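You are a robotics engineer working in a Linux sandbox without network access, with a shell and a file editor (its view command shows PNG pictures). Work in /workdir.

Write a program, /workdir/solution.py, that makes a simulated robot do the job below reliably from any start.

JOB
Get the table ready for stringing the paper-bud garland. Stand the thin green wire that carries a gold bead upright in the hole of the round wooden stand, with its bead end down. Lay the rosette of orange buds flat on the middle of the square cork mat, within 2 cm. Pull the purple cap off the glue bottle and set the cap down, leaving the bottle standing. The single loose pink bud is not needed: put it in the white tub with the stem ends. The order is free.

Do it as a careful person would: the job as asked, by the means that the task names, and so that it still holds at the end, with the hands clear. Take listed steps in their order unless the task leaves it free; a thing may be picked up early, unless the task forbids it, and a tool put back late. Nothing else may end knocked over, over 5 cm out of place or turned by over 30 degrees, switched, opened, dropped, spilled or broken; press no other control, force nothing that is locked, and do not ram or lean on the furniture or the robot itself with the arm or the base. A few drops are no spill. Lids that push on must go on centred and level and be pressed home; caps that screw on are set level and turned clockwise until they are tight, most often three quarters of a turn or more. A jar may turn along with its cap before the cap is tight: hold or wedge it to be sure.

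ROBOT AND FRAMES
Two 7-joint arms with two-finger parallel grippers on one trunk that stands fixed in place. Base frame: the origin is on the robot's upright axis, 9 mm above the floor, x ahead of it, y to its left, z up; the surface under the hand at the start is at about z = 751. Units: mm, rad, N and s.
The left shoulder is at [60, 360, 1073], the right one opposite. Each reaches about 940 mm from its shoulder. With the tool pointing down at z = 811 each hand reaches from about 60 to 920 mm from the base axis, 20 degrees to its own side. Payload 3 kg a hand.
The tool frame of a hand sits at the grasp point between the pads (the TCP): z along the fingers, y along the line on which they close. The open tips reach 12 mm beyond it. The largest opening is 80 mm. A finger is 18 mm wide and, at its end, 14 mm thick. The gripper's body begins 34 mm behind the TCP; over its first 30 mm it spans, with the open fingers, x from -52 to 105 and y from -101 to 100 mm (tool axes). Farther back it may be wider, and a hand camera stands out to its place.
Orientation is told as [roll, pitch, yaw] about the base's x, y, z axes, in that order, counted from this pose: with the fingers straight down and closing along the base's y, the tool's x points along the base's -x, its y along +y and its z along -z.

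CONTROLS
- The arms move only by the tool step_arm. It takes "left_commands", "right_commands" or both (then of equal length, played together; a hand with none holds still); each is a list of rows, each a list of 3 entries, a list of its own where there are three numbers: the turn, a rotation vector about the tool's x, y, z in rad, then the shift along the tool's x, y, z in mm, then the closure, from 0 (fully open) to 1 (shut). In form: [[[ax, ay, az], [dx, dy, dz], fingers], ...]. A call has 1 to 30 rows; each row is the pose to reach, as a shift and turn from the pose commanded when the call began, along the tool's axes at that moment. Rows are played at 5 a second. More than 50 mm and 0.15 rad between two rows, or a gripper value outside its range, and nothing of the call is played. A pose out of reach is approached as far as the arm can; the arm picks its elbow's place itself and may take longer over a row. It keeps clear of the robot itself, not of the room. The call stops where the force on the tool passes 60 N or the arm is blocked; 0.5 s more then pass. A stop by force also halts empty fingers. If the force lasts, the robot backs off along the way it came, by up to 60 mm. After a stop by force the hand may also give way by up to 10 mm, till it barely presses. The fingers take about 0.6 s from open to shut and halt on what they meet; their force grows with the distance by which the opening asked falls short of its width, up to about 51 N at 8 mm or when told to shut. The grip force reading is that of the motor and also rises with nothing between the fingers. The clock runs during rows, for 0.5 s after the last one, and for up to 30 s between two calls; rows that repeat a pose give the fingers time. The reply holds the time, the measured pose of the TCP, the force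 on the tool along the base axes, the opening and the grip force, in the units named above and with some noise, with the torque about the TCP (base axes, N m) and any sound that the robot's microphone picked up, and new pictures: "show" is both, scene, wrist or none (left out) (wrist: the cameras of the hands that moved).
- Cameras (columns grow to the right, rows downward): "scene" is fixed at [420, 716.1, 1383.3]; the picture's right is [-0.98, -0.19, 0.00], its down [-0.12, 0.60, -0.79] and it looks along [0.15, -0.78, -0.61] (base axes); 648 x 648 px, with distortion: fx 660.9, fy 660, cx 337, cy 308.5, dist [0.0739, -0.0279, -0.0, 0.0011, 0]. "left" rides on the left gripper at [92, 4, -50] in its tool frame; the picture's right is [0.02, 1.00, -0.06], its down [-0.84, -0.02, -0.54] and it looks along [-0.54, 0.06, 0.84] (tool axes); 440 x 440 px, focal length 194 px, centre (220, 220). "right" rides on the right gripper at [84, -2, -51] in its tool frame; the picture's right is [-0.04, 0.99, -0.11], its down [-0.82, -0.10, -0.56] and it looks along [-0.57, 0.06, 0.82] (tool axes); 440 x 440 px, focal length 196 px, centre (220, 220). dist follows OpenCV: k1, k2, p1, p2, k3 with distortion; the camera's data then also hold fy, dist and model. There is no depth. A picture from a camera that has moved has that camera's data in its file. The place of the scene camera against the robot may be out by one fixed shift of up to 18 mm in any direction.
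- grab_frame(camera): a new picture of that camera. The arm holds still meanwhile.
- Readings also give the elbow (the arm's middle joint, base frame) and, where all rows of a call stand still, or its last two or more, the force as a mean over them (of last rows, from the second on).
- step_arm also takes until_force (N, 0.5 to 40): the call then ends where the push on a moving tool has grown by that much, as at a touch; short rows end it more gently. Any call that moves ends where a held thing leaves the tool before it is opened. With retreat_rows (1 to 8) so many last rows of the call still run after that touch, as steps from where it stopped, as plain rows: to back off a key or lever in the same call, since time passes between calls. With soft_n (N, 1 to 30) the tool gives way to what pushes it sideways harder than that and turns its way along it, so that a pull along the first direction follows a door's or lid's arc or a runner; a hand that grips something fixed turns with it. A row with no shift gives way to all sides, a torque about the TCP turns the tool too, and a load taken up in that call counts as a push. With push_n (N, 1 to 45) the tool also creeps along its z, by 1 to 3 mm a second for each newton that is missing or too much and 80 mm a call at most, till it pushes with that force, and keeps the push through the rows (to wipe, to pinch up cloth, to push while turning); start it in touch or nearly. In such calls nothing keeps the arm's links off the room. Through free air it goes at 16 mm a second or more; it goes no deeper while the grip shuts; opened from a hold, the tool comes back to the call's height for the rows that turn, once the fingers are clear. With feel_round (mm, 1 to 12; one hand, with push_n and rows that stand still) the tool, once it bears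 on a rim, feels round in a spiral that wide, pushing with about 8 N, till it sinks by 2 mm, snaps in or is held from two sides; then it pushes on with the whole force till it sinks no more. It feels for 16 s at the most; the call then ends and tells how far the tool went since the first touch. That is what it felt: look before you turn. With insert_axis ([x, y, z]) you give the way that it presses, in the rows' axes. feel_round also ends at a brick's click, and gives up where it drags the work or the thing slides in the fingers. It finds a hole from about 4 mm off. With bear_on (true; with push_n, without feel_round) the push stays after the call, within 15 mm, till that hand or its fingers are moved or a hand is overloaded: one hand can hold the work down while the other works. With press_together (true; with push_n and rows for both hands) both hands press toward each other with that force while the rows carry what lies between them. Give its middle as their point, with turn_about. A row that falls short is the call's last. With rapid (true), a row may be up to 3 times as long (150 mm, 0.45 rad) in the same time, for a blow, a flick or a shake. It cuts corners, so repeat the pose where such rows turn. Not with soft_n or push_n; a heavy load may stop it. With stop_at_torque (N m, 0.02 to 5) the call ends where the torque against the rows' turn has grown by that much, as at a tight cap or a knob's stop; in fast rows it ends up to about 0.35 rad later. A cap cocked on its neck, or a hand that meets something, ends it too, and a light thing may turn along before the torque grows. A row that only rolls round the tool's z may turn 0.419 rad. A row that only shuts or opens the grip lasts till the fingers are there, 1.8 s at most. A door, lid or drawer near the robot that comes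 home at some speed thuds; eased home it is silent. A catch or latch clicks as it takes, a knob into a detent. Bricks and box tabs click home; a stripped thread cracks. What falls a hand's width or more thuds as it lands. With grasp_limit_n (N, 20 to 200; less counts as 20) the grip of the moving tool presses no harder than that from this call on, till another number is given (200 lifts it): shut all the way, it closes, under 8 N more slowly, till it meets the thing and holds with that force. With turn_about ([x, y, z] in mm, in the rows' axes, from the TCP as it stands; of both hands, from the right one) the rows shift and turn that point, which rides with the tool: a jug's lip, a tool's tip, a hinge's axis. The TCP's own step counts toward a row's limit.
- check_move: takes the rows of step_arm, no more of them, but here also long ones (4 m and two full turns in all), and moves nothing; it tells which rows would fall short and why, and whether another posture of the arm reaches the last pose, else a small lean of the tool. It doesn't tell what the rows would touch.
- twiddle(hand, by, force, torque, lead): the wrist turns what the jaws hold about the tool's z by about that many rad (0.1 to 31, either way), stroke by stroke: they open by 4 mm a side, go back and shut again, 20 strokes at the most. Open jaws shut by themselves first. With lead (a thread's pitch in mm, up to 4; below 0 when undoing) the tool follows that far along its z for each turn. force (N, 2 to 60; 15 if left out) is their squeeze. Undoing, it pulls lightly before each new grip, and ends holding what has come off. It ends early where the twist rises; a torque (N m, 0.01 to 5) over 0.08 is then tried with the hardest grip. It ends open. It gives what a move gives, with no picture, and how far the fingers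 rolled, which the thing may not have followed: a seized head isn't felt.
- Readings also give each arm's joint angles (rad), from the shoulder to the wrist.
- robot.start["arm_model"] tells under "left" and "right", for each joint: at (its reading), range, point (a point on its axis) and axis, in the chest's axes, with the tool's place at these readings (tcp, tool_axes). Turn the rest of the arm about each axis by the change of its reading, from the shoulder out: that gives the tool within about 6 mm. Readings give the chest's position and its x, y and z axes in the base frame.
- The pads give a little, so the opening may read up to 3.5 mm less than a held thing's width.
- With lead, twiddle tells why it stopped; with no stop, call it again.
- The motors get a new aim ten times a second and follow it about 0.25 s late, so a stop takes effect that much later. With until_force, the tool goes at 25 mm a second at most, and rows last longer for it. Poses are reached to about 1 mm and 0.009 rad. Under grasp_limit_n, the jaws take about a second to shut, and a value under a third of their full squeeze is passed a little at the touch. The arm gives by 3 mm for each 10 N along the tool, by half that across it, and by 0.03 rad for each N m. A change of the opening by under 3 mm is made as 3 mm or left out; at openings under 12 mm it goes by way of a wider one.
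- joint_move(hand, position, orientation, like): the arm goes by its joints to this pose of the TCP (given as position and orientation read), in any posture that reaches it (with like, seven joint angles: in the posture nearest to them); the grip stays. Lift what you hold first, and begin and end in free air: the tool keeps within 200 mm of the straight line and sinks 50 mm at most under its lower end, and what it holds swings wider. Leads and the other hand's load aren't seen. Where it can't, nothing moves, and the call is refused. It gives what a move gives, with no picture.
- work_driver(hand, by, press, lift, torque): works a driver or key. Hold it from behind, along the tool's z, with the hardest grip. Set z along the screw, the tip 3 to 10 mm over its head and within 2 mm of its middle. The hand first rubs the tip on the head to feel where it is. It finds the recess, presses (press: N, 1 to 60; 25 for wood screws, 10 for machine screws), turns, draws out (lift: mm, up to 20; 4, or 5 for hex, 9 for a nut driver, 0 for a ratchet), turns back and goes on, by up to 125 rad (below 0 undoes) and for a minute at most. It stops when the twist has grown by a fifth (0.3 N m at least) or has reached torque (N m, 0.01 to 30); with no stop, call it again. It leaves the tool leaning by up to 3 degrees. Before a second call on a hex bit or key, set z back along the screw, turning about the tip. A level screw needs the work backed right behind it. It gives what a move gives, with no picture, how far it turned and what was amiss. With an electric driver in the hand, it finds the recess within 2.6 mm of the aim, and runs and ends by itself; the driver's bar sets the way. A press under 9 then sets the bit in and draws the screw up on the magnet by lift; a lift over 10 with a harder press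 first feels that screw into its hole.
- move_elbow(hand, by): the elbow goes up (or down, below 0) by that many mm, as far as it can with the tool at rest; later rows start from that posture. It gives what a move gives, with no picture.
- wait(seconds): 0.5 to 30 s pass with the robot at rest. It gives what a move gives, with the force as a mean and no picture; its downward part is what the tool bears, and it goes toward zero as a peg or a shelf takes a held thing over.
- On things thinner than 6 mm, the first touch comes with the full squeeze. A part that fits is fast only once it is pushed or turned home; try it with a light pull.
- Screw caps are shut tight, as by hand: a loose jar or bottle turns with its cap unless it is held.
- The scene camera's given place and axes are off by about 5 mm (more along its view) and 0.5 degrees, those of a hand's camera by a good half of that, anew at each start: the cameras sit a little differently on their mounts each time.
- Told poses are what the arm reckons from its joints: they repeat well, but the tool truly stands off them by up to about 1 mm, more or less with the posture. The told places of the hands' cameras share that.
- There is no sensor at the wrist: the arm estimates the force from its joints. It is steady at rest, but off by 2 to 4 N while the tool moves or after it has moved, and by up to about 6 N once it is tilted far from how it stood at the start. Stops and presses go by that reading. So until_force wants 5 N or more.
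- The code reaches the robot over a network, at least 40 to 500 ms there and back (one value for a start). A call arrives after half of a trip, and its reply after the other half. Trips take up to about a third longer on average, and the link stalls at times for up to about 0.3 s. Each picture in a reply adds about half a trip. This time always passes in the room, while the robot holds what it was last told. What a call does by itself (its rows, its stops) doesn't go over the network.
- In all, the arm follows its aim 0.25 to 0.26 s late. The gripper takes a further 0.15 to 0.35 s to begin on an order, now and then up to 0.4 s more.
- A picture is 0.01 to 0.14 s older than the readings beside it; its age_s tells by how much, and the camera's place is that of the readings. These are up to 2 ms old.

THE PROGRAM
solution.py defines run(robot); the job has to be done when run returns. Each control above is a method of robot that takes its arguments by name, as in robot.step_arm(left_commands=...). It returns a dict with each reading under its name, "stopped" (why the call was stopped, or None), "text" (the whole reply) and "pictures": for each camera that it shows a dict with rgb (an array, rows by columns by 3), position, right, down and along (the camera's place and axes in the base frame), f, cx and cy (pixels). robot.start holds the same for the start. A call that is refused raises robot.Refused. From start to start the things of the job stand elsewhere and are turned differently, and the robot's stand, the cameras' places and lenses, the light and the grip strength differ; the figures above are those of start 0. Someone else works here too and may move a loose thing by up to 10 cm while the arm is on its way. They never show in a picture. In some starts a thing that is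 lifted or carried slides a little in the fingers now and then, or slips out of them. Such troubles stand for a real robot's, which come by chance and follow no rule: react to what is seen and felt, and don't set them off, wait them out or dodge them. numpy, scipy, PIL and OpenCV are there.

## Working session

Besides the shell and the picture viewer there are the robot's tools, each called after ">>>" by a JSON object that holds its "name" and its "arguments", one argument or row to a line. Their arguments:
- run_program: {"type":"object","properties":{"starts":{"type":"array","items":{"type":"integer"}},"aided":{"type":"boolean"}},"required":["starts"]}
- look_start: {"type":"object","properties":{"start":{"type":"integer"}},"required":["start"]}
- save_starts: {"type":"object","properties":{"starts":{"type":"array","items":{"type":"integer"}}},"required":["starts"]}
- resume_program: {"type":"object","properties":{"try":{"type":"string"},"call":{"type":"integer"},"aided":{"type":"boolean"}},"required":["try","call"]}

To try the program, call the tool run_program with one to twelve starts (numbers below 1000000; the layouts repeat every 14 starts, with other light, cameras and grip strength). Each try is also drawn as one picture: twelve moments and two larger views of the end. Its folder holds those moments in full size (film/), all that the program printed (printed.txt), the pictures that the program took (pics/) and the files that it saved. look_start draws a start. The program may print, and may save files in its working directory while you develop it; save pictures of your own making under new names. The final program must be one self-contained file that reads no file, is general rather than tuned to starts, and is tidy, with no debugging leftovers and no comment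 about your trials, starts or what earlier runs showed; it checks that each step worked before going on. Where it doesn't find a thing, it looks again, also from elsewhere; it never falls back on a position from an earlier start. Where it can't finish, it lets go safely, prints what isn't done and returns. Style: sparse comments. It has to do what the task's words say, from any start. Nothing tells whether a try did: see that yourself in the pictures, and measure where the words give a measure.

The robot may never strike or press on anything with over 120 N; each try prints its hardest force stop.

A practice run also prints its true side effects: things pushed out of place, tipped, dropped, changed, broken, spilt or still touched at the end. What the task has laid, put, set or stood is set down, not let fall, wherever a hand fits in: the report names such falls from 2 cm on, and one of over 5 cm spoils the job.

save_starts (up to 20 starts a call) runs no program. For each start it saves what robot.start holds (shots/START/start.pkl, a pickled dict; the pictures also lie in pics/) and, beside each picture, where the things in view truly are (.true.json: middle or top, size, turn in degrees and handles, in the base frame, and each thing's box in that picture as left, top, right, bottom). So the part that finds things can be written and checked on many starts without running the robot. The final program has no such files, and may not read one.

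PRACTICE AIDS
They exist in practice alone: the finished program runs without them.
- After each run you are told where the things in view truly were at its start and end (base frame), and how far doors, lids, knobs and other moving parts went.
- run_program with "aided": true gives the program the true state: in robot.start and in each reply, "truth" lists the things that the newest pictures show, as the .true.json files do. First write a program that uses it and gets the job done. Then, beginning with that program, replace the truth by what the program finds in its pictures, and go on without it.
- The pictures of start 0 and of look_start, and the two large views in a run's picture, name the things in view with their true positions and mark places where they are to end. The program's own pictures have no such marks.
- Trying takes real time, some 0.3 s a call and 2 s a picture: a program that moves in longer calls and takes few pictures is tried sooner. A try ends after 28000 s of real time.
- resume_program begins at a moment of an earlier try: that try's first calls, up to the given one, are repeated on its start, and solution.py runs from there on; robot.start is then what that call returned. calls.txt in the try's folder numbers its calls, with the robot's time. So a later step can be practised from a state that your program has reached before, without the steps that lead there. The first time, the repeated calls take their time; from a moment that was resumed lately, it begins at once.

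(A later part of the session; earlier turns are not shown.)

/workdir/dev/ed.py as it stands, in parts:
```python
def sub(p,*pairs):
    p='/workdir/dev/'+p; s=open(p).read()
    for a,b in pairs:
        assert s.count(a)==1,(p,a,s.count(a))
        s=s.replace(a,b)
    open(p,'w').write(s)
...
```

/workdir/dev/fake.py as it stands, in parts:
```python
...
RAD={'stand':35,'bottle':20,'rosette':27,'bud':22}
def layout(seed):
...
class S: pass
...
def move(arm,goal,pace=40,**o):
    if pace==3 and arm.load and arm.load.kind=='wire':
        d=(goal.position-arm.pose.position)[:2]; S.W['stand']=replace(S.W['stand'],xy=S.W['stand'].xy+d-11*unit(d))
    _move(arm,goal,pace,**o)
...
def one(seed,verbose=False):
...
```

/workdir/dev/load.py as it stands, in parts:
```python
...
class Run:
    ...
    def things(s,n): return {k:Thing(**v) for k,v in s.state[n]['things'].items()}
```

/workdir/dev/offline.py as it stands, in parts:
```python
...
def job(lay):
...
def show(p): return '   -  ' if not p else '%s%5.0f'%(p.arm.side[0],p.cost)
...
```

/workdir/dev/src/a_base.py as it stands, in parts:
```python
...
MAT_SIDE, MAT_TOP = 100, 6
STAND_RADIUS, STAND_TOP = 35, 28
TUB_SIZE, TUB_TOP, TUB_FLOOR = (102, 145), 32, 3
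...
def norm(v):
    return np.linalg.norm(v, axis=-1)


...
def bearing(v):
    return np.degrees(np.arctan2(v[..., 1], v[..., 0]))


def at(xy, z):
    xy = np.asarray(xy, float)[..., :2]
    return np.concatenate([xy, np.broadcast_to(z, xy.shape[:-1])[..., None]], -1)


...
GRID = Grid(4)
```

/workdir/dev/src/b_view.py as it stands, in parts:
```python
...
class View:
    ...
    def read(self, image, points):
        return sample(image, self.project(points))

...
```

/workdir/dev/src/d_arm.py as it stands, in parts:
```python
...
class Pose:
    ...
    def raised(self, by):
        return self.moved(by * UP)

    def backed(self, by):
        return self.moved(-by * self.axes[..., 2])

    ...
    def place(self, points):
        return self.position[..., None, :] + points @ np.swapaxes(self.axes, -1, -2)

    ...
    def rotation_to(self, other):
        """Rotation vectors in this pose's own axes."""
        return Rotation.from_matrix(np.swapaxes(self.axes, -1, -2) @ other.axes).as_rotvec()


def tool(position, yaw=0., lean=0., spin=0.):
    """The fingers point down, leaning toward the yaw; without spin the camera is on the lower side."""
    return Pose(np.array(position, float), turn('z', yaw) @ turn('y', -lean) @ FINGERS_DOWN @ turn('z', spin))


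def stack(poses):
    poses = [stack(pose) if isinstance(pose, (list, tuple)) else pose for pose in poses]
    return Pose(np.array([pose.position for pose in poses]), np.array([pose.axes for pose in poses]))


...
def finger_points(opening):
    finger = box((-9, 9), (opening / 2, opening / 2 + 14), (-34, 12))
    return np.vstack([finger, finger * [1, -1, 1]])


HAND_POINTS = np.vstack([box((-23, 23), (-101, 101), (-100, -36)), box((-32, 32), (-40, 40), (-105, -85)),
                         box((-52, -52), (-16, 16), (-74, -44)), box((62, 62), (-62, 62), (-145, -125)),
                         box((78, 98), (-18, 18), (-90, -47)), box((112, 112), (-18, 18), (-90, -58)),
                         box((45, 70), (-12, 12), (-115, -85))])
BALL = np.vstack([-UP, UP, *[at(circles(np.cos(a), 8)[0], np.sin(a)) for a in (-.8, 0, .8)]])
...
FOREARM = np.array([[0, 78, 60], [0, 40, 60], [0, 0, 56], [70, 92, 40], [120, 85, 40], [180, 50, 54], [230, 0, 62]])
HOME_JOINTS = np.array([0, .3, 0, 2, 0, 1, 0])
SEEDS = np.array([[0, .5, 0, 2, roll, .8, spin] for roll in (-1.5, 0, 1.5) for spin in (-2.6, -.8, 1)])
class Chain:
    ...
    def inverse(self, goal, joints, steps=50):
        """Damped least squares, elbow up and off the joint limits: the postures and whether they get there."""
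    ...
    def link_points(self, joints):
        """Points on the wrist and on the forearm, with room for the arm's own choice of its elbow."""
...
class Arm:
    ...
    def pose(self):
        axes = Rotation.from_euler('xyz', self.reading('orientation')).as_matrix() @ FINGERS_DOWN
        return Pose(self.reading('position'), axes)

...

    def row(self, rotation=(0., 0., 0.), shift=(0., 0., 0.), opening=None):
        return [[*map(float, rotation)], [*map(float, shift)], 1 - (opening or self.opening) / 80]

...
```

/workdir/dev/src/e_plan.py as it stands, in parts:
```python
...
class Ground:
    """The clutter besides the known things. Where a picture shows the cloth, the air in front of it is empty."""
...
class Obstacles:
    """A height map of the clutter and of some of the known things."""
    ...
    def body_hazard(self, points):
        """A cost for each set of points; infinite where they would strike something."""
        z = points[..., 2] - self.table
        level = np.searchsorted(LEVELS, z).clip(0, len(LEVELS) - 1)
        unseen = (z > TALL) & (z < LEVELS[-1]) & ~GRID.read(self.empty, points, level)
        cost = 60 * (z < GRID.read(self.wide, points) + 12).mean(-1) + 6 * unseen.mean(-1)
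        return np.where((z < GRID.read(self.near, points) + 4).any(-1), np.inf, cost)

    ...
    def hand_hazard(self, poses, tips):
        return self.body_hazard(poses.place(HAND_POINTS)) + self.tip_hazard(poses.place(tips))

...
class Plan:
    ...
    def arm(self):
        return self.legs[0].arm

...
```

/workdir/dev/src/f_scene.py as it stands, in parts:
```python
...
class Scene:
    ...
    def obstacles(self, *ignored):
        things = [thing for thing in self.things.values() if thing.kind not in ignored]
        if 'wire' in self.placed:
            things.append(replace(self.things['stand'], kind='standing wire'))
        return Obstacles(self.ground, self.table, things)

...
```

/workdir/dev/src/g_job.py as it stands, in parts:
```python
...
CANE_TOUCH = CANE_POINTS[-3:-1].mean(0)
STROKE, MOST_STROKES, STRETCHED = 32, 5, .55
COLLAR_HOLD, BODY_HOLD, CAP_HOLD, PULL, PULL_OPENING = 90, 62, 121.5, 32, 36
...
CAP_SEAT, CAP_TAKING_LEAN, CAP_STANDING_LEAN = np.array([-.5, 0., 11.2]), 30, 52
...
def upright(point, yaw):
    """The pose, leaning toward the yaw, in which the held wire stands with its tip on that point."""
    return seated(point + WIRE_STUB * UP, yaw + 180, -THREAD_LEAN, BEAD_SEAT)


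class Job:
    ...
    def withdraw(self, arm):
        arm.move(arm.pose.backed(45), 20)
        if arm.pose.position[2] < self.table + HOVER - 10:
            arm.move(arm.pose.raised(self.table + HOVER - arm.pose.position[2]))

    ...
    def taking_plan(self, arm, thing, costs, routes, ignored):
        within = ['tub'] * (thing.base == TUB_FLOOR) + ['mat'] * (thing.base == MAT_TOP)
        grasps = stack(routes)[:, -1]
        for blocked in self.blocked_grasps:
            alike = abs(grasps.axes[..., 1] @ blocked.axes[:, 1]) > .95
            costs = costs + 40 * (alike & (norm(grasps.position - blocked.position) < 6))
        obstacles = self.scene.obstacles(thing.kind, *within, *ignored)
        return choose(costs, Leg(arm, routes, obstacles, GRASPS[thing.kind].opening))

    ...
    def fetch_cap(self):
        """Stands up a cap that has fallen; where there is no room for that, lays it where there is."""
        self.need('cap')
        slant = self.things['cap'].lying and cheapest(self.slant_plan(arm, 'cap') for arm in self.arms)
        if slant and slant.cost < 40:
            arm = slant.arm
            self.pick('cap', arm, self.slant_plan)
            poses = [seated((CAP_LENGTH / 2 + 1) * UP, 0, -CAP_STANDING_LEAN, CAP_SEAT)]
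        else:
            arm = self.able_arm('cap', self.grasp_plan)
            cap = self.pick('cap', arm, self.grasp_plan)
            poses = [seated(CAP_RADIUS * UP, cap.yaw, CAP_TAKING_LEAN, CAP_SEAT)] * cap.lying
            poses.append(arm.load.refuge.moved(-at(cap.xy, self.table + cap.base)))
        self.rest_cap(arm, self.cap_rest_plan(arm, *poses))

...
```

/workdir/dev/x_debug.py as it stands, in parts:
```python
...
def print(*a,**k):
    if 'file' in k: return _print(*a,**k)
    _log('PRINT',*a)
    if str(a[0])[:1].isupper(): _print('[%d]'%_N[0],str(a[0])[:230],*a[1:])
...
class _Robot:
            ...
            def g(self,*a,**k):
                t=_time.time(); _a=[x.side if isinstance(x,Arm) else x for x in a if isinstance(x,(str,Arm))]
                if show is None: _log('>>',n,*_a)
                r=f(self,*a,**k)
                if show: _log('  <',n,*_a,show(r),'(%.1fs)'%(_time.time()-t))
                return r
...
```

```bash
cd /workdir && cat dev/x_debug.py dev/ed.py dev/tr.sh dev/sum.py dev/mkres.py
```

```text
import time as _time, pickle as _pickle, traceback as _tb
np.set_printoptions(precision=1, suppress=True, linewidth=200)
_LOG=open('trace.txt','w',buffering=1); _N=[0]; _T0=_time.time(); _JOB=[]; _PICS={}
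def _log(*a): print('[%3d %5.0f]'%(_N[0],_time.time()-_T0),*a,file=_LOG)
_print=print
def print(*a,**k):
    if 'file' in k: return _print(*a,**k)
    _log('PRINT',*a)
    if str(a[0])[:1].isupper(): _print('[%d]'%_N[0],str(a[0])[:230],*a[1:])
_NAMES={'cork mat':'mat','white tub':'tub','wire stand':'stand','glue bottle':'bottle','dyed paper bud':'bud','garland wire':'wire','glue cap':'cap'}
class _Robot:
    def __init__(s,r): s.r=r; s.start=r.start; s.Refused=r.Refused; s.truth={}
    def note(s,rep):
        T=rep.get('truth') or []; T=T['things'] if isinstance(T,dict) else T
        for t in T:
            if t['name'] in _NAMES and 'centre' in t and 'size' in t:
                k=_NAMES[t['name']]; v=(t['centre'],t['yaw'],t['tilt'])
                if s.truth.get(k)!=v:
                    held=''
                    for a in (_JOB[0].arms if _JOB else []):
                        if a.load and a.load.kind==k and a.side+'_position' in rep:
                            P=Pose(np.array(rep[a.side+'_position']),Rotation.from_euler('xyz',rep[a.side+'_orientation']).as_matrix()@FINGERS_DOWN)
                            held='inhand %s'%P.local(np.array(v[0]))
                    _log('   truth',k,*v,held); s.truth[k]=v
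    def __getattr__(s,name):
        def call(**k):
            _N[0]+=1; rep=getattr(s.r,name)(**k)
            if name=='step_arm':
                for h in('left','right'):
                    if h+'_commands' in k:
                        heard=[l for l in rep['text'].splitlines() if 'heard' in l]
                        _log(h[0],len(k[h+'_commands']),{a:b for a,b in k.items() if 'commands' not in a} or '',np.array(rep[h+'_position']),'gap',rep[h+'_finger_gap'],rep[h+'_grasp_force'],'F',np.array(rep[h+'_contact_force']),'q',np.array(rep[h+'_joint angles']),'TOUCH' if 'as much as was' in (rep['stopped'] or '') else (rep['stopped'] or ''),*heard)
            else:
                _log(name,k)
                if _JOB: 
                    j=_JOB[0]; _PICS[_N[0]]=dict(placed=set(j.placed),mounts=dict(j.scene.mounts),table=j.table,things={a:replace(b,view=None).__dict__ for a,b in j.things.items()},readings={a:b for a,b in j.link.readings.items() if a not in('pictures','truth','text')},truth=dict(s.truth))
            s.note(rep)
            if name!='step_arm' and _N[0] in _PICS: _PICS[_N[0]]['truth']=dict(s.truth)
            return rep
        return call
def _trace(cls,names,show=lambda r:''):
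    for n in names:
        def wrap(f,n=n):
            def g(self,*a,**k):
                t=_time.time(); _a=[x.side if isinstance(x,Arm) else x for x in a if isinstance(x,(str,Arm))]
                if show is None: _log('>>',n,*_a)
                r=f(self,*a,**k)
                if show: _log('  <',n,*_a,show(r),'(%.1fs)'%(_time.time()-t))
                return r
            return g
        setattr(cls,n,wrap(getattr(cls,n)))
_trace(Job,['transfer','uncap','stand_wire','return_bottle','carry_bottle','recover','survey','pull_cap','fetch_cap','move_bottle_aside','draw_stand_nearer'],None)
_trace(Job,[n for n in dir(Job) if n.endswith('_plan')],lambda p:p and (p.arm.side,round(float(p.cost),1),p.option,p.starts[0].round(1).tolist()))
_trace(Job,['touch_down','holds'],lambda r:r if r is None else round(float(r),1))
_trace(Scene,['locate'],lambda t:t and (t.xy.round(1).tolist(),round(float(t.yaw),1),t.base,round(float(t.score),2))+('lying',)*t.lying)
_GROUNDS={}; _gi=Ground.__init__
def _ground_init(self,*a):
    import zlib
    _gi(self,*a); _GROUNDS[_N[0]]=zlib.compress(_pickle.dumps(self.__dict__),1)
Ground.__init__=_ground_init
_fh=find_hole
def find_hole(*a):
    r=_fh(*a); _log('  < hole',r); return r
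def run(robot):
    r=_Robot(robot); r.note(robot.start); j=Job(r); _JOB.append(j)
    try: j.do()
    finally:
        _log('table',j.table,j.scene.mounts); _pickle.dump(_PICS,open('state.pkl','wb')); _pickle.dump(_GROUNDS,open('ground.pkl','wb'))
def sub(p,*pairs):
    p='/workdir/dev/'+p; s=open(p).read()
    for a,b in pairs:
        assert s.count(a)==1,(p,a,s.count(a))
        s=s.replace(a,b)
    open(p,'w').write(s)
def between(p,a,b,new):
    p='/workdir/dev/'+p; s=open(p).read(); i=s.index(a); k=s.index(b,i) if b else len(s)
    open(p,'w').write(s[:i]+new+s[k:])
#!/bin/bash
# tr.sh tag from to : part of a trace
awk -F'[][ ]+' -v a=$2 -v b=$3 '$2>=a && $2<=b' /workdir/runs/$1*/trace.txt | sed -E 's/np.int64\(([0-9]+)\)/\1/; s/ +/ /g; s/; the commanded pose is now the measured one//; s/\{.until_force.: /{uf /; s/\{.grasp_limit_n.: /{gl /; s/grab_frame \{.camera.: /pic /; s/^\[ ?([0-9]+) [0-9]+\]/\1/' | grep -v "^[0-9]* pic" | sed -E "s/ q \[[^]]*\]/${Q}/" | cut -c1-${4:-170}
"""one-line outcome of aided runs from their traces"""
import sys,re; sys.path.insert(0,'/workdir/dev')
from load import *
for tag in sys.argv[1:]:
  for d in sorted(glob.glob('/workdir/runs/'+tag+'*')):
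    if not os.path.exists(d+'/trace.txt'): continue
    L=open(d+'/trace.txt').read().splitlines(); hand={}; slides=[]
    for l in L:
        n=int(re.match(r'\[ *(\d+)',l)[1]) if l.startswith('[') else 0
        m=re.search(r'truth (\w+) .*inhand \[(.*)\]',l)
        if 'grasp_limit' in l: hand={}
        if m:
            p=np.array(m[2].split(),float)
            if m[1] in hand and norm(p-hand[m[1]])>2.5: slides.append('%s@%d:%.0f'%(m[1],n,norm(p-hand[m[1]])))
            hand[m[1]]=p
    print(os.path.basename(d),'pecks',sum('< hole' in l for l in L),'surveys',sum('>> survey' in l for l in L),'carries',sum('>> carry_bottle' in l for l in L),'draws',sum('>> draw' in l for l in L),'slides',*slides)
"""mkres.py TAG CALL TAIL: solution + debug + embedded state of that run + an experiment"""
import sys,base64,zlib,subprocess; sys.path.insert(0,'/workdir/dev')
from offline import *
tag,call,tail=sys.argv[1],int(sys.argv[2]),sys.argv[3]
R=Run(tag); st=R.state[max(n for n in R.state if n<=call)]
gf=R.dir+'/ground.pkl'
g=pickle.load(open(gf,'rb')) if os.path.exists(gf) else None
g=pickle.loads(zlib.decompress(g[max(n for n in g if n<=call)])) if g else G[int(tag.split('start')[1])%14][1]
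model=pickle.load(open('/workdir/shots/%d/start.pkl'%(int(tag.split('start')[1])%14),'rb'))['arm_model']
blob=base64.b64encode(zlib.compress(pickle.dumps((st,g,model)))).decode()
subprocess.run(['python','/workdir/dev/mk.py','x_debug'])
open('/workdir/solution.py','a').write('''
def resumed(robot):
    import base64,zlib
    st,g,model=_pickle.loads(zlib.decompress(base64.b64decode(%r)))
    for k,v in st['readings'].items(): robot.start.setdefault(k,v)
    robot.start.setdefault('arm_model',model)
    r=_Robot(robot); r.truth.update(st['truth']); r.note(robot.start); j=Job(r); _JOB.append(j); sc=j.scene
    sc.table,sc.felt,sc.mounts=st['table'],True,st['mounts']; sc.marks=[None]
    sc.things.update({k:Thing(**v) for k,v in st['things'].items()}); sc.seen=set(sc.things); sc.placed.update(st.get('placed',()))
    sc.ground=Ground.__new__(Ground); sc.ground.__dict__.update(g)
    for a in j.arms:
        o=j.other(a); P=sc.station(o,*PARKED); a.opening=a.gap
        a.parked_neighbour=cKDTree(np.vstack([P.place(HAND_POINTS),o.chain.link_points(o.chain.solve(P,HOME_JOINTS)[None])[0]]))
    return j,r
'''%blob+open('/workdir/dev/'+tail+'.py').read())
```

```bash
cd /workdir/dev && python - <<'E'
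from ed import *
sub('src/g_job.py',("""        within = ['tub'] * (thing.base == TUB_FLOOR) + ['mat'] * (thing.base == MAT_TOP)
""","""        within = {TUB_FLOOR: 'tub', MAT_TOP: 'mat'}.get(thing.base)
"""),("obstacles(thing.kind, *within, *ignored)","obstacles(thing.kind, within, *ignored)"),
("""CAP_TAKING_LEAN, CAP_SEAT)] * cap.lying
""","""CAP_TAKING_LEAN, CAP_SEAT)] if cap.lying else []
"""))
E
cat > /tmp/f0.py <<'E'
import sys; sys.path.insert(0,'/workdir/dev')
from fake import *
np.set_printoptions(precision=2,suppress=True,linewidth=200)
_m=Arm.miss
def miss(a,g):
    print('MISS',a.side,a.pose.position,g.position,a.joints,'\n lim',a.chain.low,a.chain.high, norm(a.pose.rotation_to(g))); _m(a,g)
Arm.miss=miss
one(int(sys.argv[1]))
E
python /tmp/f0.py 0; python fake.py these 2 4 8 9 10 11 12 13
```

```text
MISS right [543.69  85.48 799.84] [548.44  90.21 799.4 ] [0.63 1.46 0.14 0.37 0.13 1.99 0.39] 
 lim [-2.86 -1.73 -2.86  0.1  -2.86 -0.58 -3.65] [2.86 1.73 2.86 3.04 2.86 3.12 2.08] 0.007887351409405836
MISS right [552.65  77.02 834.02] [572.2   94.64 833.49] [0.62 1.53 0.23 0.16 0.04 2.11 0.41] 
 lim [-2.86 -1.73 -2.86  0.1  -2.86 -0.58 -3.65] [2.86 1.73 2.86 3.04 2.86 3.12 2.08] 0.03450159490443604
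MISS right [565.03  71.32 867.89] [580.23  85.3  868.6 ] [0.6  1.45 0.18 0.2  0.08 2.12 0.41] 
 lim [-2.86 -1.73 -2.86  0.1  -2.86 -0.58 -3.65] [2.86 1.73 2.86 3.04 2.86 3.12 2.08] 0.017715631321289498
MISS right [576.26  65.35 900.97] [592.13  79.22 902.94] [0.58 1.34 0.18 0.33 0.08 2.1  0.4 ] 
 lim [-2.86 -1.73 -2.86  0.1  -2.86 -0.58 -3.65] [2.86 1.73 2.86 3.04 2.86 3.12 2.08] 0.012695559821803796
MISS right [ 550.53 -471.54  961.27] [ 400. -430. 1071.] [-0.41  1.7  -0.05  0.13  1.38  3.09  1.09] 
 lim [-2.86 -1.73 -2.86  0.1  -2.86 -0.58 -3.65] [2.86 1.73 2.86 3.04 2.86 3.12 2.08] 1.8315667797764232
MISS right [ 600.85 -482.03 1012.48] [ 400. -430. 1071.] [-0.48  1.7   0.09  0.13  1.74  2.85  1.79] 
 lim [-2.86 -1.73 -2.86  0.1  -2.86 -0.58 -3.65] [2.86 1.73 2.86 3.04 2.86 3.12 2.08] 2.007925853008999
MISS right [ 619.09 -509.71 1006.83] [ 400. -430. 1071.] [-0.55  1.7   0.05  0.13  1.74  2.72  1.95] 
 lim [-2.86 -1.73 -2.86  0.1  -2.86 -0.58 -3.65] [2.86 1.73 2.86 3.04 2.86 3.12 2.08] 2.1592701583641625
MISS right [ 621.75 -528.17  998.5 ] [ 400. -430. 1071.] [-0.59  1.7   0.04  0.13  1.71  2.68  2.01] 
 lim [-2.86 -1.73 -2.86  0.1  -2.86 -0.58 -3.65] [2.86 1.73 2.86 3.04 2.86 3.12 2.08] 2.231539761781346
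0 FAIL 8s 122 calls {'stand': 27, 'bottle': 233} 
     1x stand the wire in its hole: the right hand fell short of a pose. @stand_wire/draw_stand_nearer/let_go/withdraw/move/move/miss/miss 
     4x look over the table: the right hand fell short of a pose. @survey/park/travel/follow/miss/miss
2 OK 9s 151 calls {'stand': 22, 'bottle': 1}
4 OK 7s 124 calls {'stand': 23}
8 OK 5s 99 calls {}
9 OK 11s 124 calls {'bottle': 2}
10 OK 5s 97 calls {}
11 OK 5s 98 calls {}
12 OK 7s 124 calls {}
13 OK 8s 126 calls {}
```

```bash
cd /workdir/dev && python - <<'E'
from ed import *
sub('src/g_job.py',("""        arm.move(arm.pose.backed(45), 20)
        if arm.pose""","""        back = arm.pose.backed(45)
        arm.move(back if arm.reaches(back) else arm.pose.raised(35), 20)
        if arm.pose"""),
("STROKE, MOST_STROKES, STRETCHED = 32, 5, .55","STROKE, MOST_STROKES = 32, 5"))
sub('src/d_arm.py',("""    def row(self, rotation""","""    def reaches(self, pose):
        joints, reached = self.chain.inverse(stack([pose]), self.joints[None])
        return reached[0] and joints[0, 3] > STRETCHED

    def row(self, rotation"""),
("HOME_JOINTS = np.array([0, .3, 0, 2, 0, 1, 0])","HOME_JOINTS, STRETCHED = np.array([0, .3, 0, 2, 0, 1, 0]), .55"))
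E
python fake.py these 0; (python fake.py 14 44 > /tmp/fa.txt &  python fake.py 44 74 > /tmp/fb.txt; wait); cat /tmp/fa.txt /tmp/fb.txt | grep -v "OK.*{}$" | cut -c1-200
```

```text
0 FAIL 10s 140 calls {'stand': 27, 'bottle': 1} 
     4x stand the wire in its hole: no hand can bring the wire to its place. @stand_wire/able_arm
14 OK 12s 123 calls {'bottle': 1}
16 FAIL 12s 201 calls {'bottle': 1} 
     4x stand the wire in its hole: the left hand fell short of a pose. @stand_wire/approach/move/move/miss
20 FAIL 9s 82 calls {} 
     4x take the cap off the bottle: the bottle is out of reach. @uncap/carry_bottle/approach
22 FAIL 8s 88 calls {} 
     4x put the pink bud in the tub: no hand can bring the bud to its place. @transfer/able_arm
28 OK 7s 122 calls {'stand': 24}
30 FAIL 22s 184 calls {'bottle': 1} 
     4x put the pink bud in the tub: no hand can bring the bud to its place. @transfer/able_arm 
     1x take the cap off the bottle: the right hand fell short of a pose. @uncap/pull_cap/rest_cap/travel/follow/miss 
     3x take the cap off the bottle: the cap is not to be seen. @uncap/fetch_cap/need
31 OK 11s 134 calls {'bottle': 1}
32 FAIL 8s 88 calls {} 
     4x put the pink bud in the tub: no hand can bring the bud to its place. @transfer/able_arm
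33 FAIL 8s 156 calls {} 
     4x lay the rosette on the mat: there is no clear way for the left hand. @transfer/approach/travel
34 FAIL 8s 88 calls {} 
     4x put the pink bud in the tub: no hand can bring the bud to its place. @transfer/able_arm
39 FAIL 10s 82 calls {} 
     4x take the cap off the bottle: the bottle is out of reach. @uncap/carry_bottle/approach
40 FAIL 10s 82 calls {} 
     4x take the cap off the bottle: the bottle is out of reach. @uncap/carry_bottle/approach
43 FAIL 10s 112 calls {'bottle': 1} 
     4x stand the wire in its hole: there is no room to move the bottle aside. @stand_wire/able_arm/move_bottle_aside
46 OK 16s 145 calls {'bottle': 1}
50 OK 8s 124 calls {'bottle': 2}
53 OK 14s 125 calls {'bottle': 1}
54 OK 7s 123 calls {'bottle': 1}
55 OK 10s 124 calls {'bottle': 2}
56 FAIL 10s 82 calls {} 
     4x take the cap off the bottle: the bottle is out of reach. @uncap/carry_bottle/approach
64 OK 10s 123 calls {'bottle': 1}
66 FAIL 7s 121 calls {'bottle': 349} 
     4x put the bottle back: the bottle is out of reach. @return_bottle/carry_bottle/approach
67 OK 11s 123 calls {'bottle': 1}
72 OK 12s 134 calls {'bottle': 2}
```

```bash
cd /workdir/dev && cat offline.py; cat > /tmp/c.py <<'E'
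import sys; sys.path.insert(0,'/workdir/dev')
from fake import *
for s in range(14):
    lay,t,g,W=layout(s); gr=Ground.__new__(Ground); gr.__dict__.update(g); gr.inset=gr.inset+30
    print(s,*['%s %s gap %d edge %d |'%(k[:3],W[k].xy.astype(int),GRID.read(Obstacles(gr,0,[v for a,v in W.items() if a!=k]).room,W[k].xy)-RAD[k],GRID.read(g['inset'],W[k].xy)) for k in RAD],'wire',W['wire'].xy.astype(int),int(W['wire'].yaw),'tub',W['tub'].xy.astype(int),'mat',W['mat'].xy.astype(int))
E
python /tmp/c.py; python fake.py draw 0 16 20 22 30 32 33 34 39 43 56 66
```

```text
import sys; sys.path.insert(0,'/workdir/dev')
from load import *
import pickle,os
F={'cork mat':'mat','white tub':'tub','wire stand':'stand','glue bottle':'bottle','bud rosette':'rosette','dyed paper bud':'bud','garland wire':'wire'}
def things_of(T):
    out={}
    for n,k in F.items():
        t=T[n]; c=np.array(t['centre'][:2]); yaw=t['yaw']
        if k=='wire': yaw+=90; c=c+43*heading(yaw)
        if k=='bud': c=c-11*heading(yaw)
        out[k]=Thing(k,c,yaw)
    return out
def _grounds():
    f='/workdir/dev/grounds.pkl'
    if not os.path.exists(f):
        out={}
        for s,log,T in surveys():
            V=[View(p,c,np.zeros(6)) for r in log for c,p in r['pictures'].items() if c!='scene']
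            out[s%14]=(T,Ground(V,T['white tub']['foot_top_z'][0],things_of(T).values()).__dict__)
        pickle.dump(out,open(f,'wb'))
    return pickle.load(open(f,'rb'))
G=_grounds()
def job(lay):
    T,g=G[lay]
    class Rb: start=pickle.load(open('/workdir/shots/%d/start.pkl'%lay,'rb'))
    j=Job(Rb); sc=j.scene; sc.table=T['white tub']['foot_top_z'][0]; sc.ground=Ground.__new__(Ground); sc.ground.__dict__.update(g)
    sc.things.update(things_of(T))
    for a in j.arms:
        P=sc.station(a,*PARKED); Rb.start[a.side+'_joint angles']=a.chain.solve(P,HOME_JOINTS); Rb.start[a.side+'_position']=P.position
    Rb.start['left_orientation']=Rb.start['right_orientation']=[0,0,0]
    for a in j.arms: a.parked_neighbour=cKDTree(j.other(a).outline())
    return j
def show(p): return '   -  ' if not p else '%s%5.0f'%(p.arm.side[0],p.cost)
if __name__=='__main__':
    for lay in range(14):
        j=job(lay); out=[]
        for k in('bud','rosette'): out+=[k[:3]]+[show(j.grasp_plan(a,k)) for a in j.arms]
        out+=['mat']+[show(j.laying_plan(a,'mat','rosette')) for a in j.arms]
        j.things['rosette'].xy=j.things['mat'].xy
        out+=['wire']+[show(j.slant_plan(a,'wire')) for a in j.arms]+['nb']+[show(j.slant_plan(a,'wire','bottle')) for a in j.arms]
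        out+=['thr']+[show(j.threading_plan(a,'wire')) for a in j.arms]+['nb']+[show(j.threading_plan(a,'wire','bottle')) for a in j.arms]
        out+=['cap',show(j.uncapping_plan([j.things['bottle'].xy],[0]))]
        print('%2d'%lay,*out)
def job_at(tag,call):
    import zlib
    R=Run(tag); st=R.state[max(n for n in R.state if n<=call)]; j=job(int(tag.split('start')[1])%14); sc=j.scene
    g=pickle.load(open(R.dir+'/ground.pkl','rb')); sc.ground.__dict__.update(pickle.loads(zlib.decompress(g[max(n for n in g if n<=call)])))
    sc.ground.heights=sc.ground.heights.clip(0,CLUTTER_HEIGHT)
    sc.table=st['table']; sc.things.clear(); sc.things.update({k:Thing(**v) for k,v in st['things'].items()}); sc.placed.update(st['placed'])
    j.link.readings=dict(j.link.readings,**st['readings'])
    return j
0 sta [920 -63] gap 52 edge 248 | bot [809 -97] gap 44 edge 360 | ros [568 -71] gap 25 edge 216 | bud [488 324] gap 102 edge 124 | wire [517  80] 18 tub [713 153] mat [670 -25]
1 sta [857  15] gap 17 edge 252 | bot [ 749 -305] gap 18 edge 104 | ros [391 -43] gap 57 edge 84 | bud [420 315] gap 98 edge 120 | wire [468  96] -12 tub [639 212] mat [612  15]
2 sta [912 -39] gap 17 edge 244 | bot [ 717 -255] gap 48 edge 236 | ros [372 -15] gap -3 edge 24 | bud [604 358] gap 124 edge 230 | wire [506  49] -15 tub [729 119] mat [672 -60]
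3 sta [825 -27] gap 17 edge 344 | bot [ 672 -166] gap 45 edge 240 | ros [ 592 -114] gap 39 edge 220 | bud [499 385] gap 150 edge 172 | wire [497  81] -14 tub [699 212] mat [670  22]
4 sta [915  20] gap 42 edge 268 | bot [ 643 -230] gap 63 edge 240 | ros [449 -54] gap 52 edge 79 | bud [607 250] gap 37 edge 252 | wire [528  54] 4 tub [713 152] mat [690 -24]
5 sta [585 -78] gap 44 edge 272 | bot [493 -19] gap 49 edge 187 | ros [356  35] gap 29 edge 56 | bud [512 295] gap 38 edge 240 | wire [445 135] 6 tub [649 270] mat [617  85]
6 sta [ 686 -168] gap 26 edge 304 | bot [ 704 -327] gap 24 edge 144 | ros [448 -36] gap 62 edge 144 | bud [532 237] gap 48 edge 240 | wire [438  60] 16 tub [651 140] mat [620 -48]
7 sta [793 -48] gap 44 edge 259 | bot [ 470 -207] gap 43 edge 228 | ros [ 403 -100] gap 25 edge 172 | bud [447 152] gap 61 edge 234 | wire [390 -38] -9 tub [574  59] mat [ 561 -119]
8 sta [892  59] gap 16 edge 171 | bot [ 562 -259] gap 79 edge 233 | ros [381 126] gap 49 edge 127 | bud [400 239] gap 64 edge 140 | wire [395  39] -12 tub [627 129] mat [573 -63]
9 sta [ 604 -267] gap 75 edge 257 | bot [520 -74] gap 39 edge 197 | ros [ 420 -132] gap 59 edge 103 | bud [552 303] gap 146 edge 195 | wire [496   4] -17 tub [675  89] mat [630 -95]
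10 sta [938 143] gap 16 edge 228 | bot [ 612 -124] gap 71 edge 240 | ros [586   7] gap 20 edge 224 | bud [573 216] gap 34 edge 224 | wire [521  95] 7 tub [709 190] mat [687  11]
11 sta [843 -60] gap 53 edge 256 | bot [ 600 -110] gap 48 edge 312 | ros [ 397 -120] gap 82 edge 109 | bud [533 332] gap 50 edge 240 | wire [429  74] -10 tub [626 215] mat [594  10]
12 sta [851  52] gap 16 edge 328 | bot [ 752 -287] gap 43 edge 69 | ros [443  11] gap 61 edge 88 | bud [386 441] gap 58 edge 80 | wire [506 136] 1 tub [673 289] mat [658  70]
13 sta [ 516 -205] gap 37 edge 306 | bot [ 807 -136] gap 51 edge 184 | ros [ 345 -230] gap 105 edge 132 | bud [499 212] gap 41 edge 300 | wire [344  -2] 11 tub [541 100] mat [506 -81]
```

View /workdir/view/a.png

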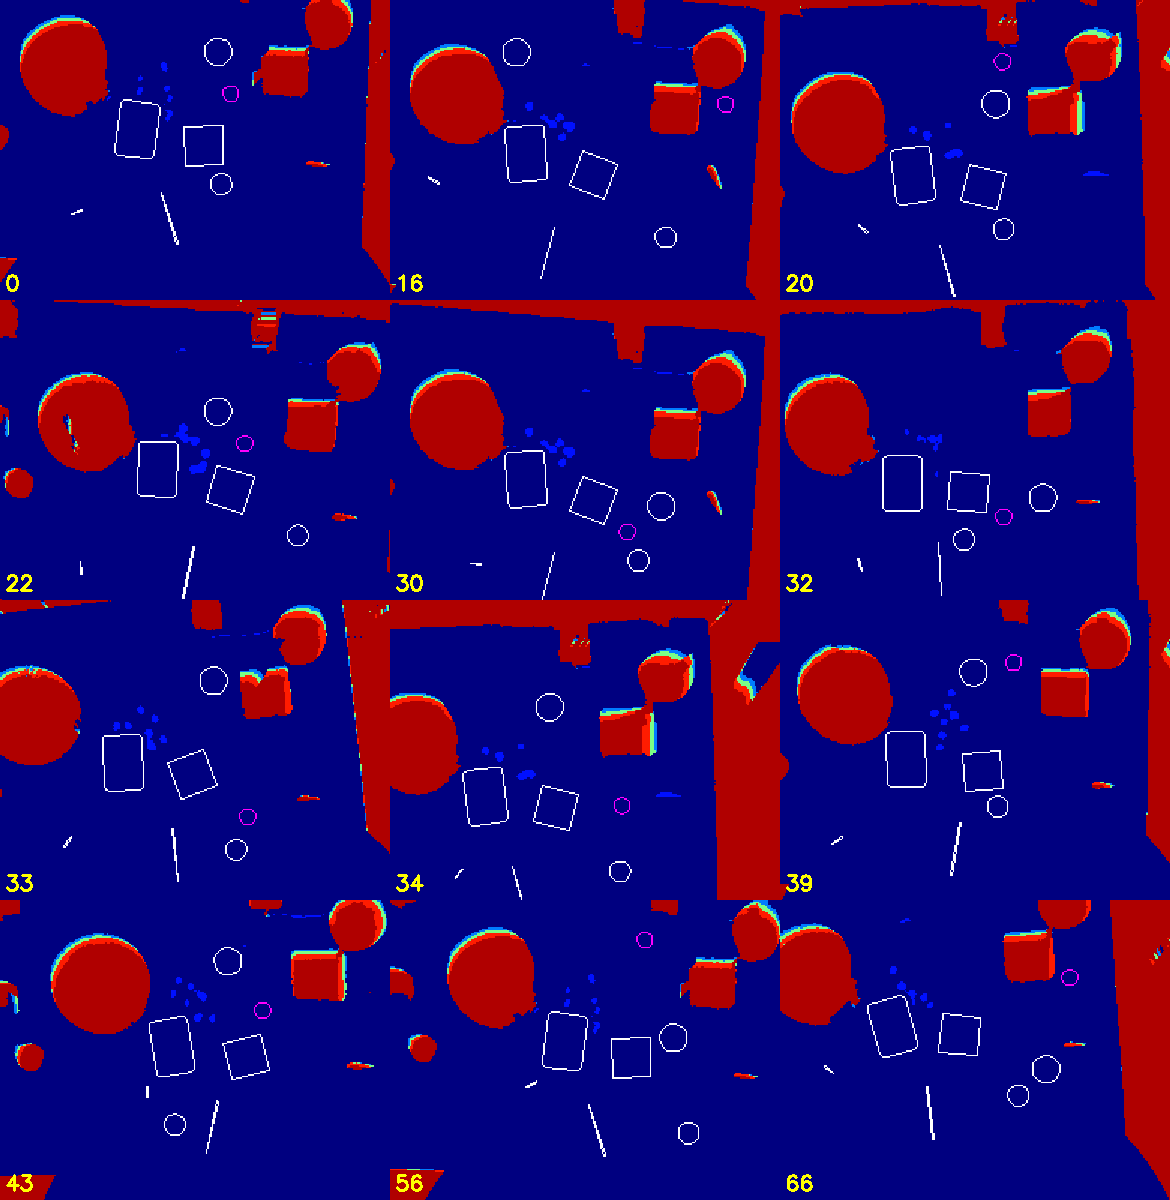

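```bash
cd /workdir/dev && cat > why.py <<'E'
"""why.py SEED..: which check rejects the plans that fail in fake.py"""
from fake import *
np.set_printoptions(precision=2,suppress=True,linewidth=200)
_ch=sol.choose; SEEN=set()
def why(costs,legs):
    out=[]
    for leg in legs:
        P=stack(leg.routes); ch=leg.arm.chain; ob=leg.obstacles
        ok=np.isfinite(costs); s='%s n=%d cost:%d'%(leg.arm.side,len(ok),ok.sum())
        for back,reach in((0,941),(207,815)): ok&=~(norm(P.backed(back).position-ch.shoulder)>reach).any(1)
        s+=' reach:%d'%ok.sum()
        ok&=np.isfinite(ob.hand_hazard(P,finger_points(leg.opening)).sum(1)); s+=' hand:%d'%ok.sum()
        idx=np.repeat(np.flatnonzero(ok)[:40],9)
        if len(idx):
            q,r=ch.inverse(P[idx,-1],np.tile(SEEDS,(len(idx)//9,1))); c={'ik':r.copy(),'bend':r.copy(),'jump':r.copy(),'links':r.copy(),'nb':r.copy()}
            for k in reversed(range(P.position.shape[1])):
                q2,r=ch.inverse(P[idx,k],q,22); c['ik']&=r; c['bend']&=q2[:,3]>leg.least_bend; c['jump']&=abs(q2-q).max(1)<1.2; q=q2
                L=ch.link_points(q); c['links']&=np.isfinite(ob.body_hazard(L))
                c['nb']&=leg.arm.parked_neighbour.query(np.concatenate([L[:,::5],P[idx,k].raised(40).place(HAND_POINTS[::3])],1))[0].min(1)>35
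            a=True
            for n,v in c.items(): a=a&v; s+=' %s:%d'%(n,a.reshape(-1,9).any(1).sum())
        out.append(s)
    return ' | '.join(out)
def choose2(costs,*legs):
    p=_ch(costs,*legs)
    f=sys._getframe(1); names=[]
    while f and f.f_code.co_name!='do':
        if f.f_code.co_name.endswith('_plan'): names.append(f.f_code.co_name+str(f.f_locals.get('ignored') or ''))
        f=f.f_back
    s=names[-1]+' '+(why(np.array(costs,float),legs) if not p and len(costs) else show(p))
    if 'reach:0' not in s and s not in SEEN and (not p or ALL): SEEN.add(s); print('   ',s)
    return p
sol.choose=choose2; ALL=os.environ.get('ALL')
_m=Arm.miss
def miss(a,g):
    print('    MISS',a.side,a.pose.position,g.position,a.joints, round(norm(a.pose.rotation_to(g)),2)); _m(a,g)
Arm.miss=miss
if __name__=='__main__':
    for s in sys.argv[1:]:
        SEEN.clear(); j,W=one(int(s)); print('   ',{k:v.xy.astype(int).tolist() for k,v in S.W.items()})
E
python why.py 0 22 32 | cut -c1-220
```

```text
    grasp_plan right n=6 cost:6 reach:6 hand:6 ik:0 bend:0 jump:0 links:0 nb:0
    uncapping_plan left n=6 cost:6 reach:4 hand:3 ik:2 bend:2 jump:2 links:0 nb:0 | right n=6 cost:6 reach:4 hand:4 ik:4 bend:3 jump:3 links:3 nb:3
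    uncapping_plan right n=6 cost:6 reach:4 hand:3 ik:3 bend:3 jump:3 links:3 nb:3 | left n=6 cost:6 reach:1 hand:1 ik:0 bend:0 jump:0 links:0 nb:0
    carrying_plan left n=24 cost:24 reach:1 hand:1 ik:0 bend:0 jump:0 links:0 nb:0
    threading_plan('wire',) right n=31 cost:31 reach:13 hand:8 ik:6 bend:5 jump:5 links:0 nb:0
    threading_plan('wire', 'bottle') right n=31 cost:31 reach:13 hand:8 ik:6 bend:5 jump:5 links:0 nb:0
    carrying_plan left n=24 cost:24 reach:2 hand:2 ik:0 bend:0 jump:0 links:0 nb:0
0 FAIL 12s 140 calls {'stand': 27, 'bottle': 1} 
     4x stand the wire in its hole: no hand can bring the wire to its place. @stand_wire/able_arm
    {'mat': [670, -25], 'tub': [713, 153], 'stand': [909, -89], 'bottle': [808, -96], 'rosette': [670, -24], 'bud': [713, 153], 'wire': [517, 80], 'cap': [499, -219]}
    grasp_plan left n=6 cost:6 reach:6 hand:6 ik:0 bend:0 jump:0 links:0 nb:0
    grasp_plan right n=6 cost:6 reach:6 hand:6 ik:6 bend:6 jump:6 links:6 nb:0
    grasp_plan('bottle',) left n=6 cost:6 reach:6 hand:6 ik:0 bend:0 jump:0 links:0 nb:0
    grasp_plan('bottle',) right n=6 cost:6 reach:6 hand:6 ik:6 bend:6 jump:6 links:6 nb:0
    grasp_plan left n=8 cost:8 reach:8 hand:8 ik:8 bend:8 jump:8 links:8 nb:0
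    threading_plan('wire',) right n=31 cost:31 reach:22 hand:1 ik:1 bend:1 jump:1 links:0 nb:0
22 FAIL 10s 88 calls {} 
     4x put the pink bud in the tub: no hand can bring the bud to its place. @transfer/able_arm
    {'mat': [553, -95], 'tub': [607, 97], 'stand': [760, -62], 'bottle': [674, -134], 'rosette': [553, -94], 'bud': [355, 303], 'cap': [820, 39]}
    grasp_plan left n=6 cost:6 reach:6 hand:6 ik:0 bend:0 jump:0 links:0 nb:0
    grasp_plan right n=6 cost:6 reach:6 hand:6 ik:6 bend:6 jump:6 links:6 nb:0
    grasp_plan('bottle',) left n=6 cost:6 reach:6 hand:6 ik:0 bend:0 jump:0 links:0 nb:0
    grasp_plan('bottle',) right n=6 cost:6 reach:6 hand:6 ik:6 bend:6 jump:6 links:6 nb:0
32 FAIL 10s 88 calls {} 
     4x put the pink bud in the tub: no hand can bring the bud to its place. @transfer/able_arm
    {'mat': [546, 16], 'tub': [569, 192], 'stand': [531, -182], 'bottle': [480, -77], 'rosette': [545, 16], 'bud': [341, 302], 'cap': [399, -160]}
```

```bash
cd /workdir/dev && cat > /tmp/c.py <<'E'
import sys; sys.path.insert(0,'/workdir/dev')
from offline import *
np.set_printoptions(precision=2,suppress=True,linewidth=200)
j=job(0); j.things['stand'].xy=np.array([909.,-89]); j.things['rosette'].xy=j.things['mat'].xy
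arm=j.arms[1]; ch=arm.chain; ob=j.scene.obstacles('stand','wire','bottle'); stand=j.things['stand']
radial = bearing(stand.xy - arm.chain.shoulder[:2])
for swing in range(-56,57,8):
    P=upright(at(stand.xy,j.table+STAND_TOP-13),radial+swing)
    H=P.place(HAND_POINTS); pen=GRID.read(ob.near,H)-(H[:,2]-j.table); k=pen.argmax()
    q,r=ch.inverse(stack([P]*9),SEEDS); s='%d hand pen %.0f %s low %.0f'%(swing,pen[k],HAND_POINTS[k],(H[:,2]-j.table).min())
    seen=set()
    for qq in q[r]:
        L=ch.link_points(qq[None])[0]; pen=GRID.read(ob.near,L)-(L[:,2]-j.table); k=pen.argmax()
        t=' || q%s pen %.0f ball %d z %.0f'%(qq.round(1)[[2,3,4,5]],pen[k],k//len(BALL),L[k,2]-j.table)
        if round(qq[4]) not in seen: s+=t; seen.add(round(qq[4]))
    print(s)
arm=j.arms[0]; ch=arm.chain
for d in (330,300,270,240,200):
    s='d %d'%d
    for h in (12,62,150):
      for lean in (0,10,20):
        q,r=ch.inverse(stack([tool((60+d,360,j.table+h),180,lean,180)]*9),SEEDS); s+=' | h%d l%d %s'%(h,lean,'%.2f'%q[r][:,3].min() if r.any() else '-')
    print(s)
E
python /tmp/c.py; grep -n "threading_plan\|locate stand" ../runs/043_start28/trace.txt | cut -c1-150 | tail -12
```

```text
-56 hand pen -10 [-52. -16. -44.] low 10
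-48 hand pen -10 [-52. -16. -44.] low 10
-40 hand pen -10 [-52. -16. -44.] low 10 || q[ 0.   0.6 -1.6  0.7] pen 31 ball 11 z -24 || q[-0.1  0.6 -1.5  0.7] pen 32 ball 11 z -25
-32 hand pen -7 [-23.    78.56 -36.  ] low 10 || q[ 0.   0.7 -1.8  0.6] pen 17 ball 11 z -17 || q[-0.4  0.7 -1.4  0.4] pen 17 ball 11 z -17
-24 hand pen -7 [-23.    78.56 -36.  ] low 10 || q[ 0.   0.8 -1.9  0.4] pen 10 ball 11 z -10 || q[-0.5  0.7 -1.4  0.2] pen 8 ball 11 z -8 || q[-1.1  0.9 -0.4  0. ] pen 35 ball 11 z -35
-16 hand pen -7 [-23.    78.56 -36.  ] low 10 || q[ 0.   0.7 -2.1  0.3] pen 4 ball 11 z -4
-8 hand pen -7 [-23.    78.56 -36.  ] low 10 || q[ 0.1  0.5 -2.2  0.1] pen 9 ball 11 z -9 || q[-0.6  0.6  0.6 -0.2] pen 48 ball 12 z -48
0 hand pen -7 [-23.    78.56 -36.  ] low 10 || q[-0.   0.7 -0.  -0.3] pen 48 ball 12 z -48
8 hand pen -7 [-23.    78.56 -36.  ] low 10 || q[-0.   0.5  2.1  0.1] pen -41 ball 0 z 41
16 hand pen 6 [-52.  16. -74.] low 10 || q[0.  0.7 2.1 0.3] pen -28 ball 0 z 55
24 hand pen 11 [-52.  16. -59.] low 10 || q[0.  0.8 1.9 0.4] pen -28 ball 0 z 55
32 hand pen 11 [-52.   0. -59.] low 10 || q[0.  0.7 1.7 0.6] pen -14 ball 0 z 41
40 hand pen 11 [-52. -16. -59.] low 10 || q[0.1 0.6 1.5 0.7] pen -14 ball 0 z 41 || q[0.  0.6 1.6 0.7] pen -14 ball 0 z 41
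48 hand pen 11 [-52. -16. -59.] low 10
56 hand pen 11 [-52. -16. -59.] low 10
d 330 | h12 l0 2.35 | h12 l10 2.22 | h12 l20 2.67 | h62 l0 2.38 | h62 l10 2.82 | h62 l20 2.70 | h150 l0 2.94 | h150 l10 2.82 | h150 l20 2.70
d 300 | h12 l0 2.45 | h12 l10 2.32 | h12 l20 2.76 | h62 l0 2.48 | h62 l10 2.91 | h62 l20 2.80 | h150 l0 - | h150 l10 2.91 | h150 l20 2.79
d 270 | h12 l0 2.55 | h12 l10 2.42 | h12 l20 2.85 | h62 l0 2.58 | h62 l10 2.46 | h62 l20 2.89 | h150 l0 - | h150 l10 3.00 | h150 l20 2.88
d 240 | h12 l0 2.64 | h12 l10 2.52 | h12 l20 2.39 | h62 l0 - | h62 l10 - | h62 l20 2.98 | h150 l0 - | h150 l10 - | h150 l20 2.97
d 200 | h12 l0 2.77 | h12 l10 2.64 | h12 l20 2.52 | h62 l0 - | h62 l10 - | h62 l20 - | h150 l0 - | h150 l10 - | h150 l20 -
72:[ 28    68]   < locate stand ([920.1, -61.3], 0.0, 0, 0.93) (0.1s)
84:[ 33    82]   < locate stand ([907.6, -75.2], 0.0, 0, 0.96) (0.1s)
116:[ 50   128]   < locate stand ([907.5, -76.7], 0.0, 0, 1.0) (0.3s)
124:[ 50   129]   < threading_plan left wire None (0.0s)
127:[ 50   130]   < threading_plan right wire None (0.0s)
130:[ 50   130]   < threading_plan left wire bottle None (0.0s)
133:[ 50   130]   < threading_plan right wire bottle ('right', 27.1, np.int64(17), [0.3, 1.0, 0.0, 1.3, 2.4, 0.4, 0.6]) (0.1s)
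175:[ 64   168]   < threading_plan left wire None (0.0s)
178:[ 64   168]   < threading_plan right wire ('right', 25.8, np.int64(17), [0.3, 1.0, 0.0, 1.3, 2.4, 0.4, 0.6]) (0.1s)
198:[ 74   186]   < threading_plan right ('right', 25.9, np.int64(17), [0.3, 1.0, 0.0, 1.3, 2.4, 0.4, 0.6]) (0.2s)
206:[ 78   199]   < locate stand ([906.1, -76.0], 0.0, 0, 0.72) (0.0s)
244:[ 98   242]   < locate stand ([907.9, -77.0], 0.0, 0, 0.99) (0.3s)
```

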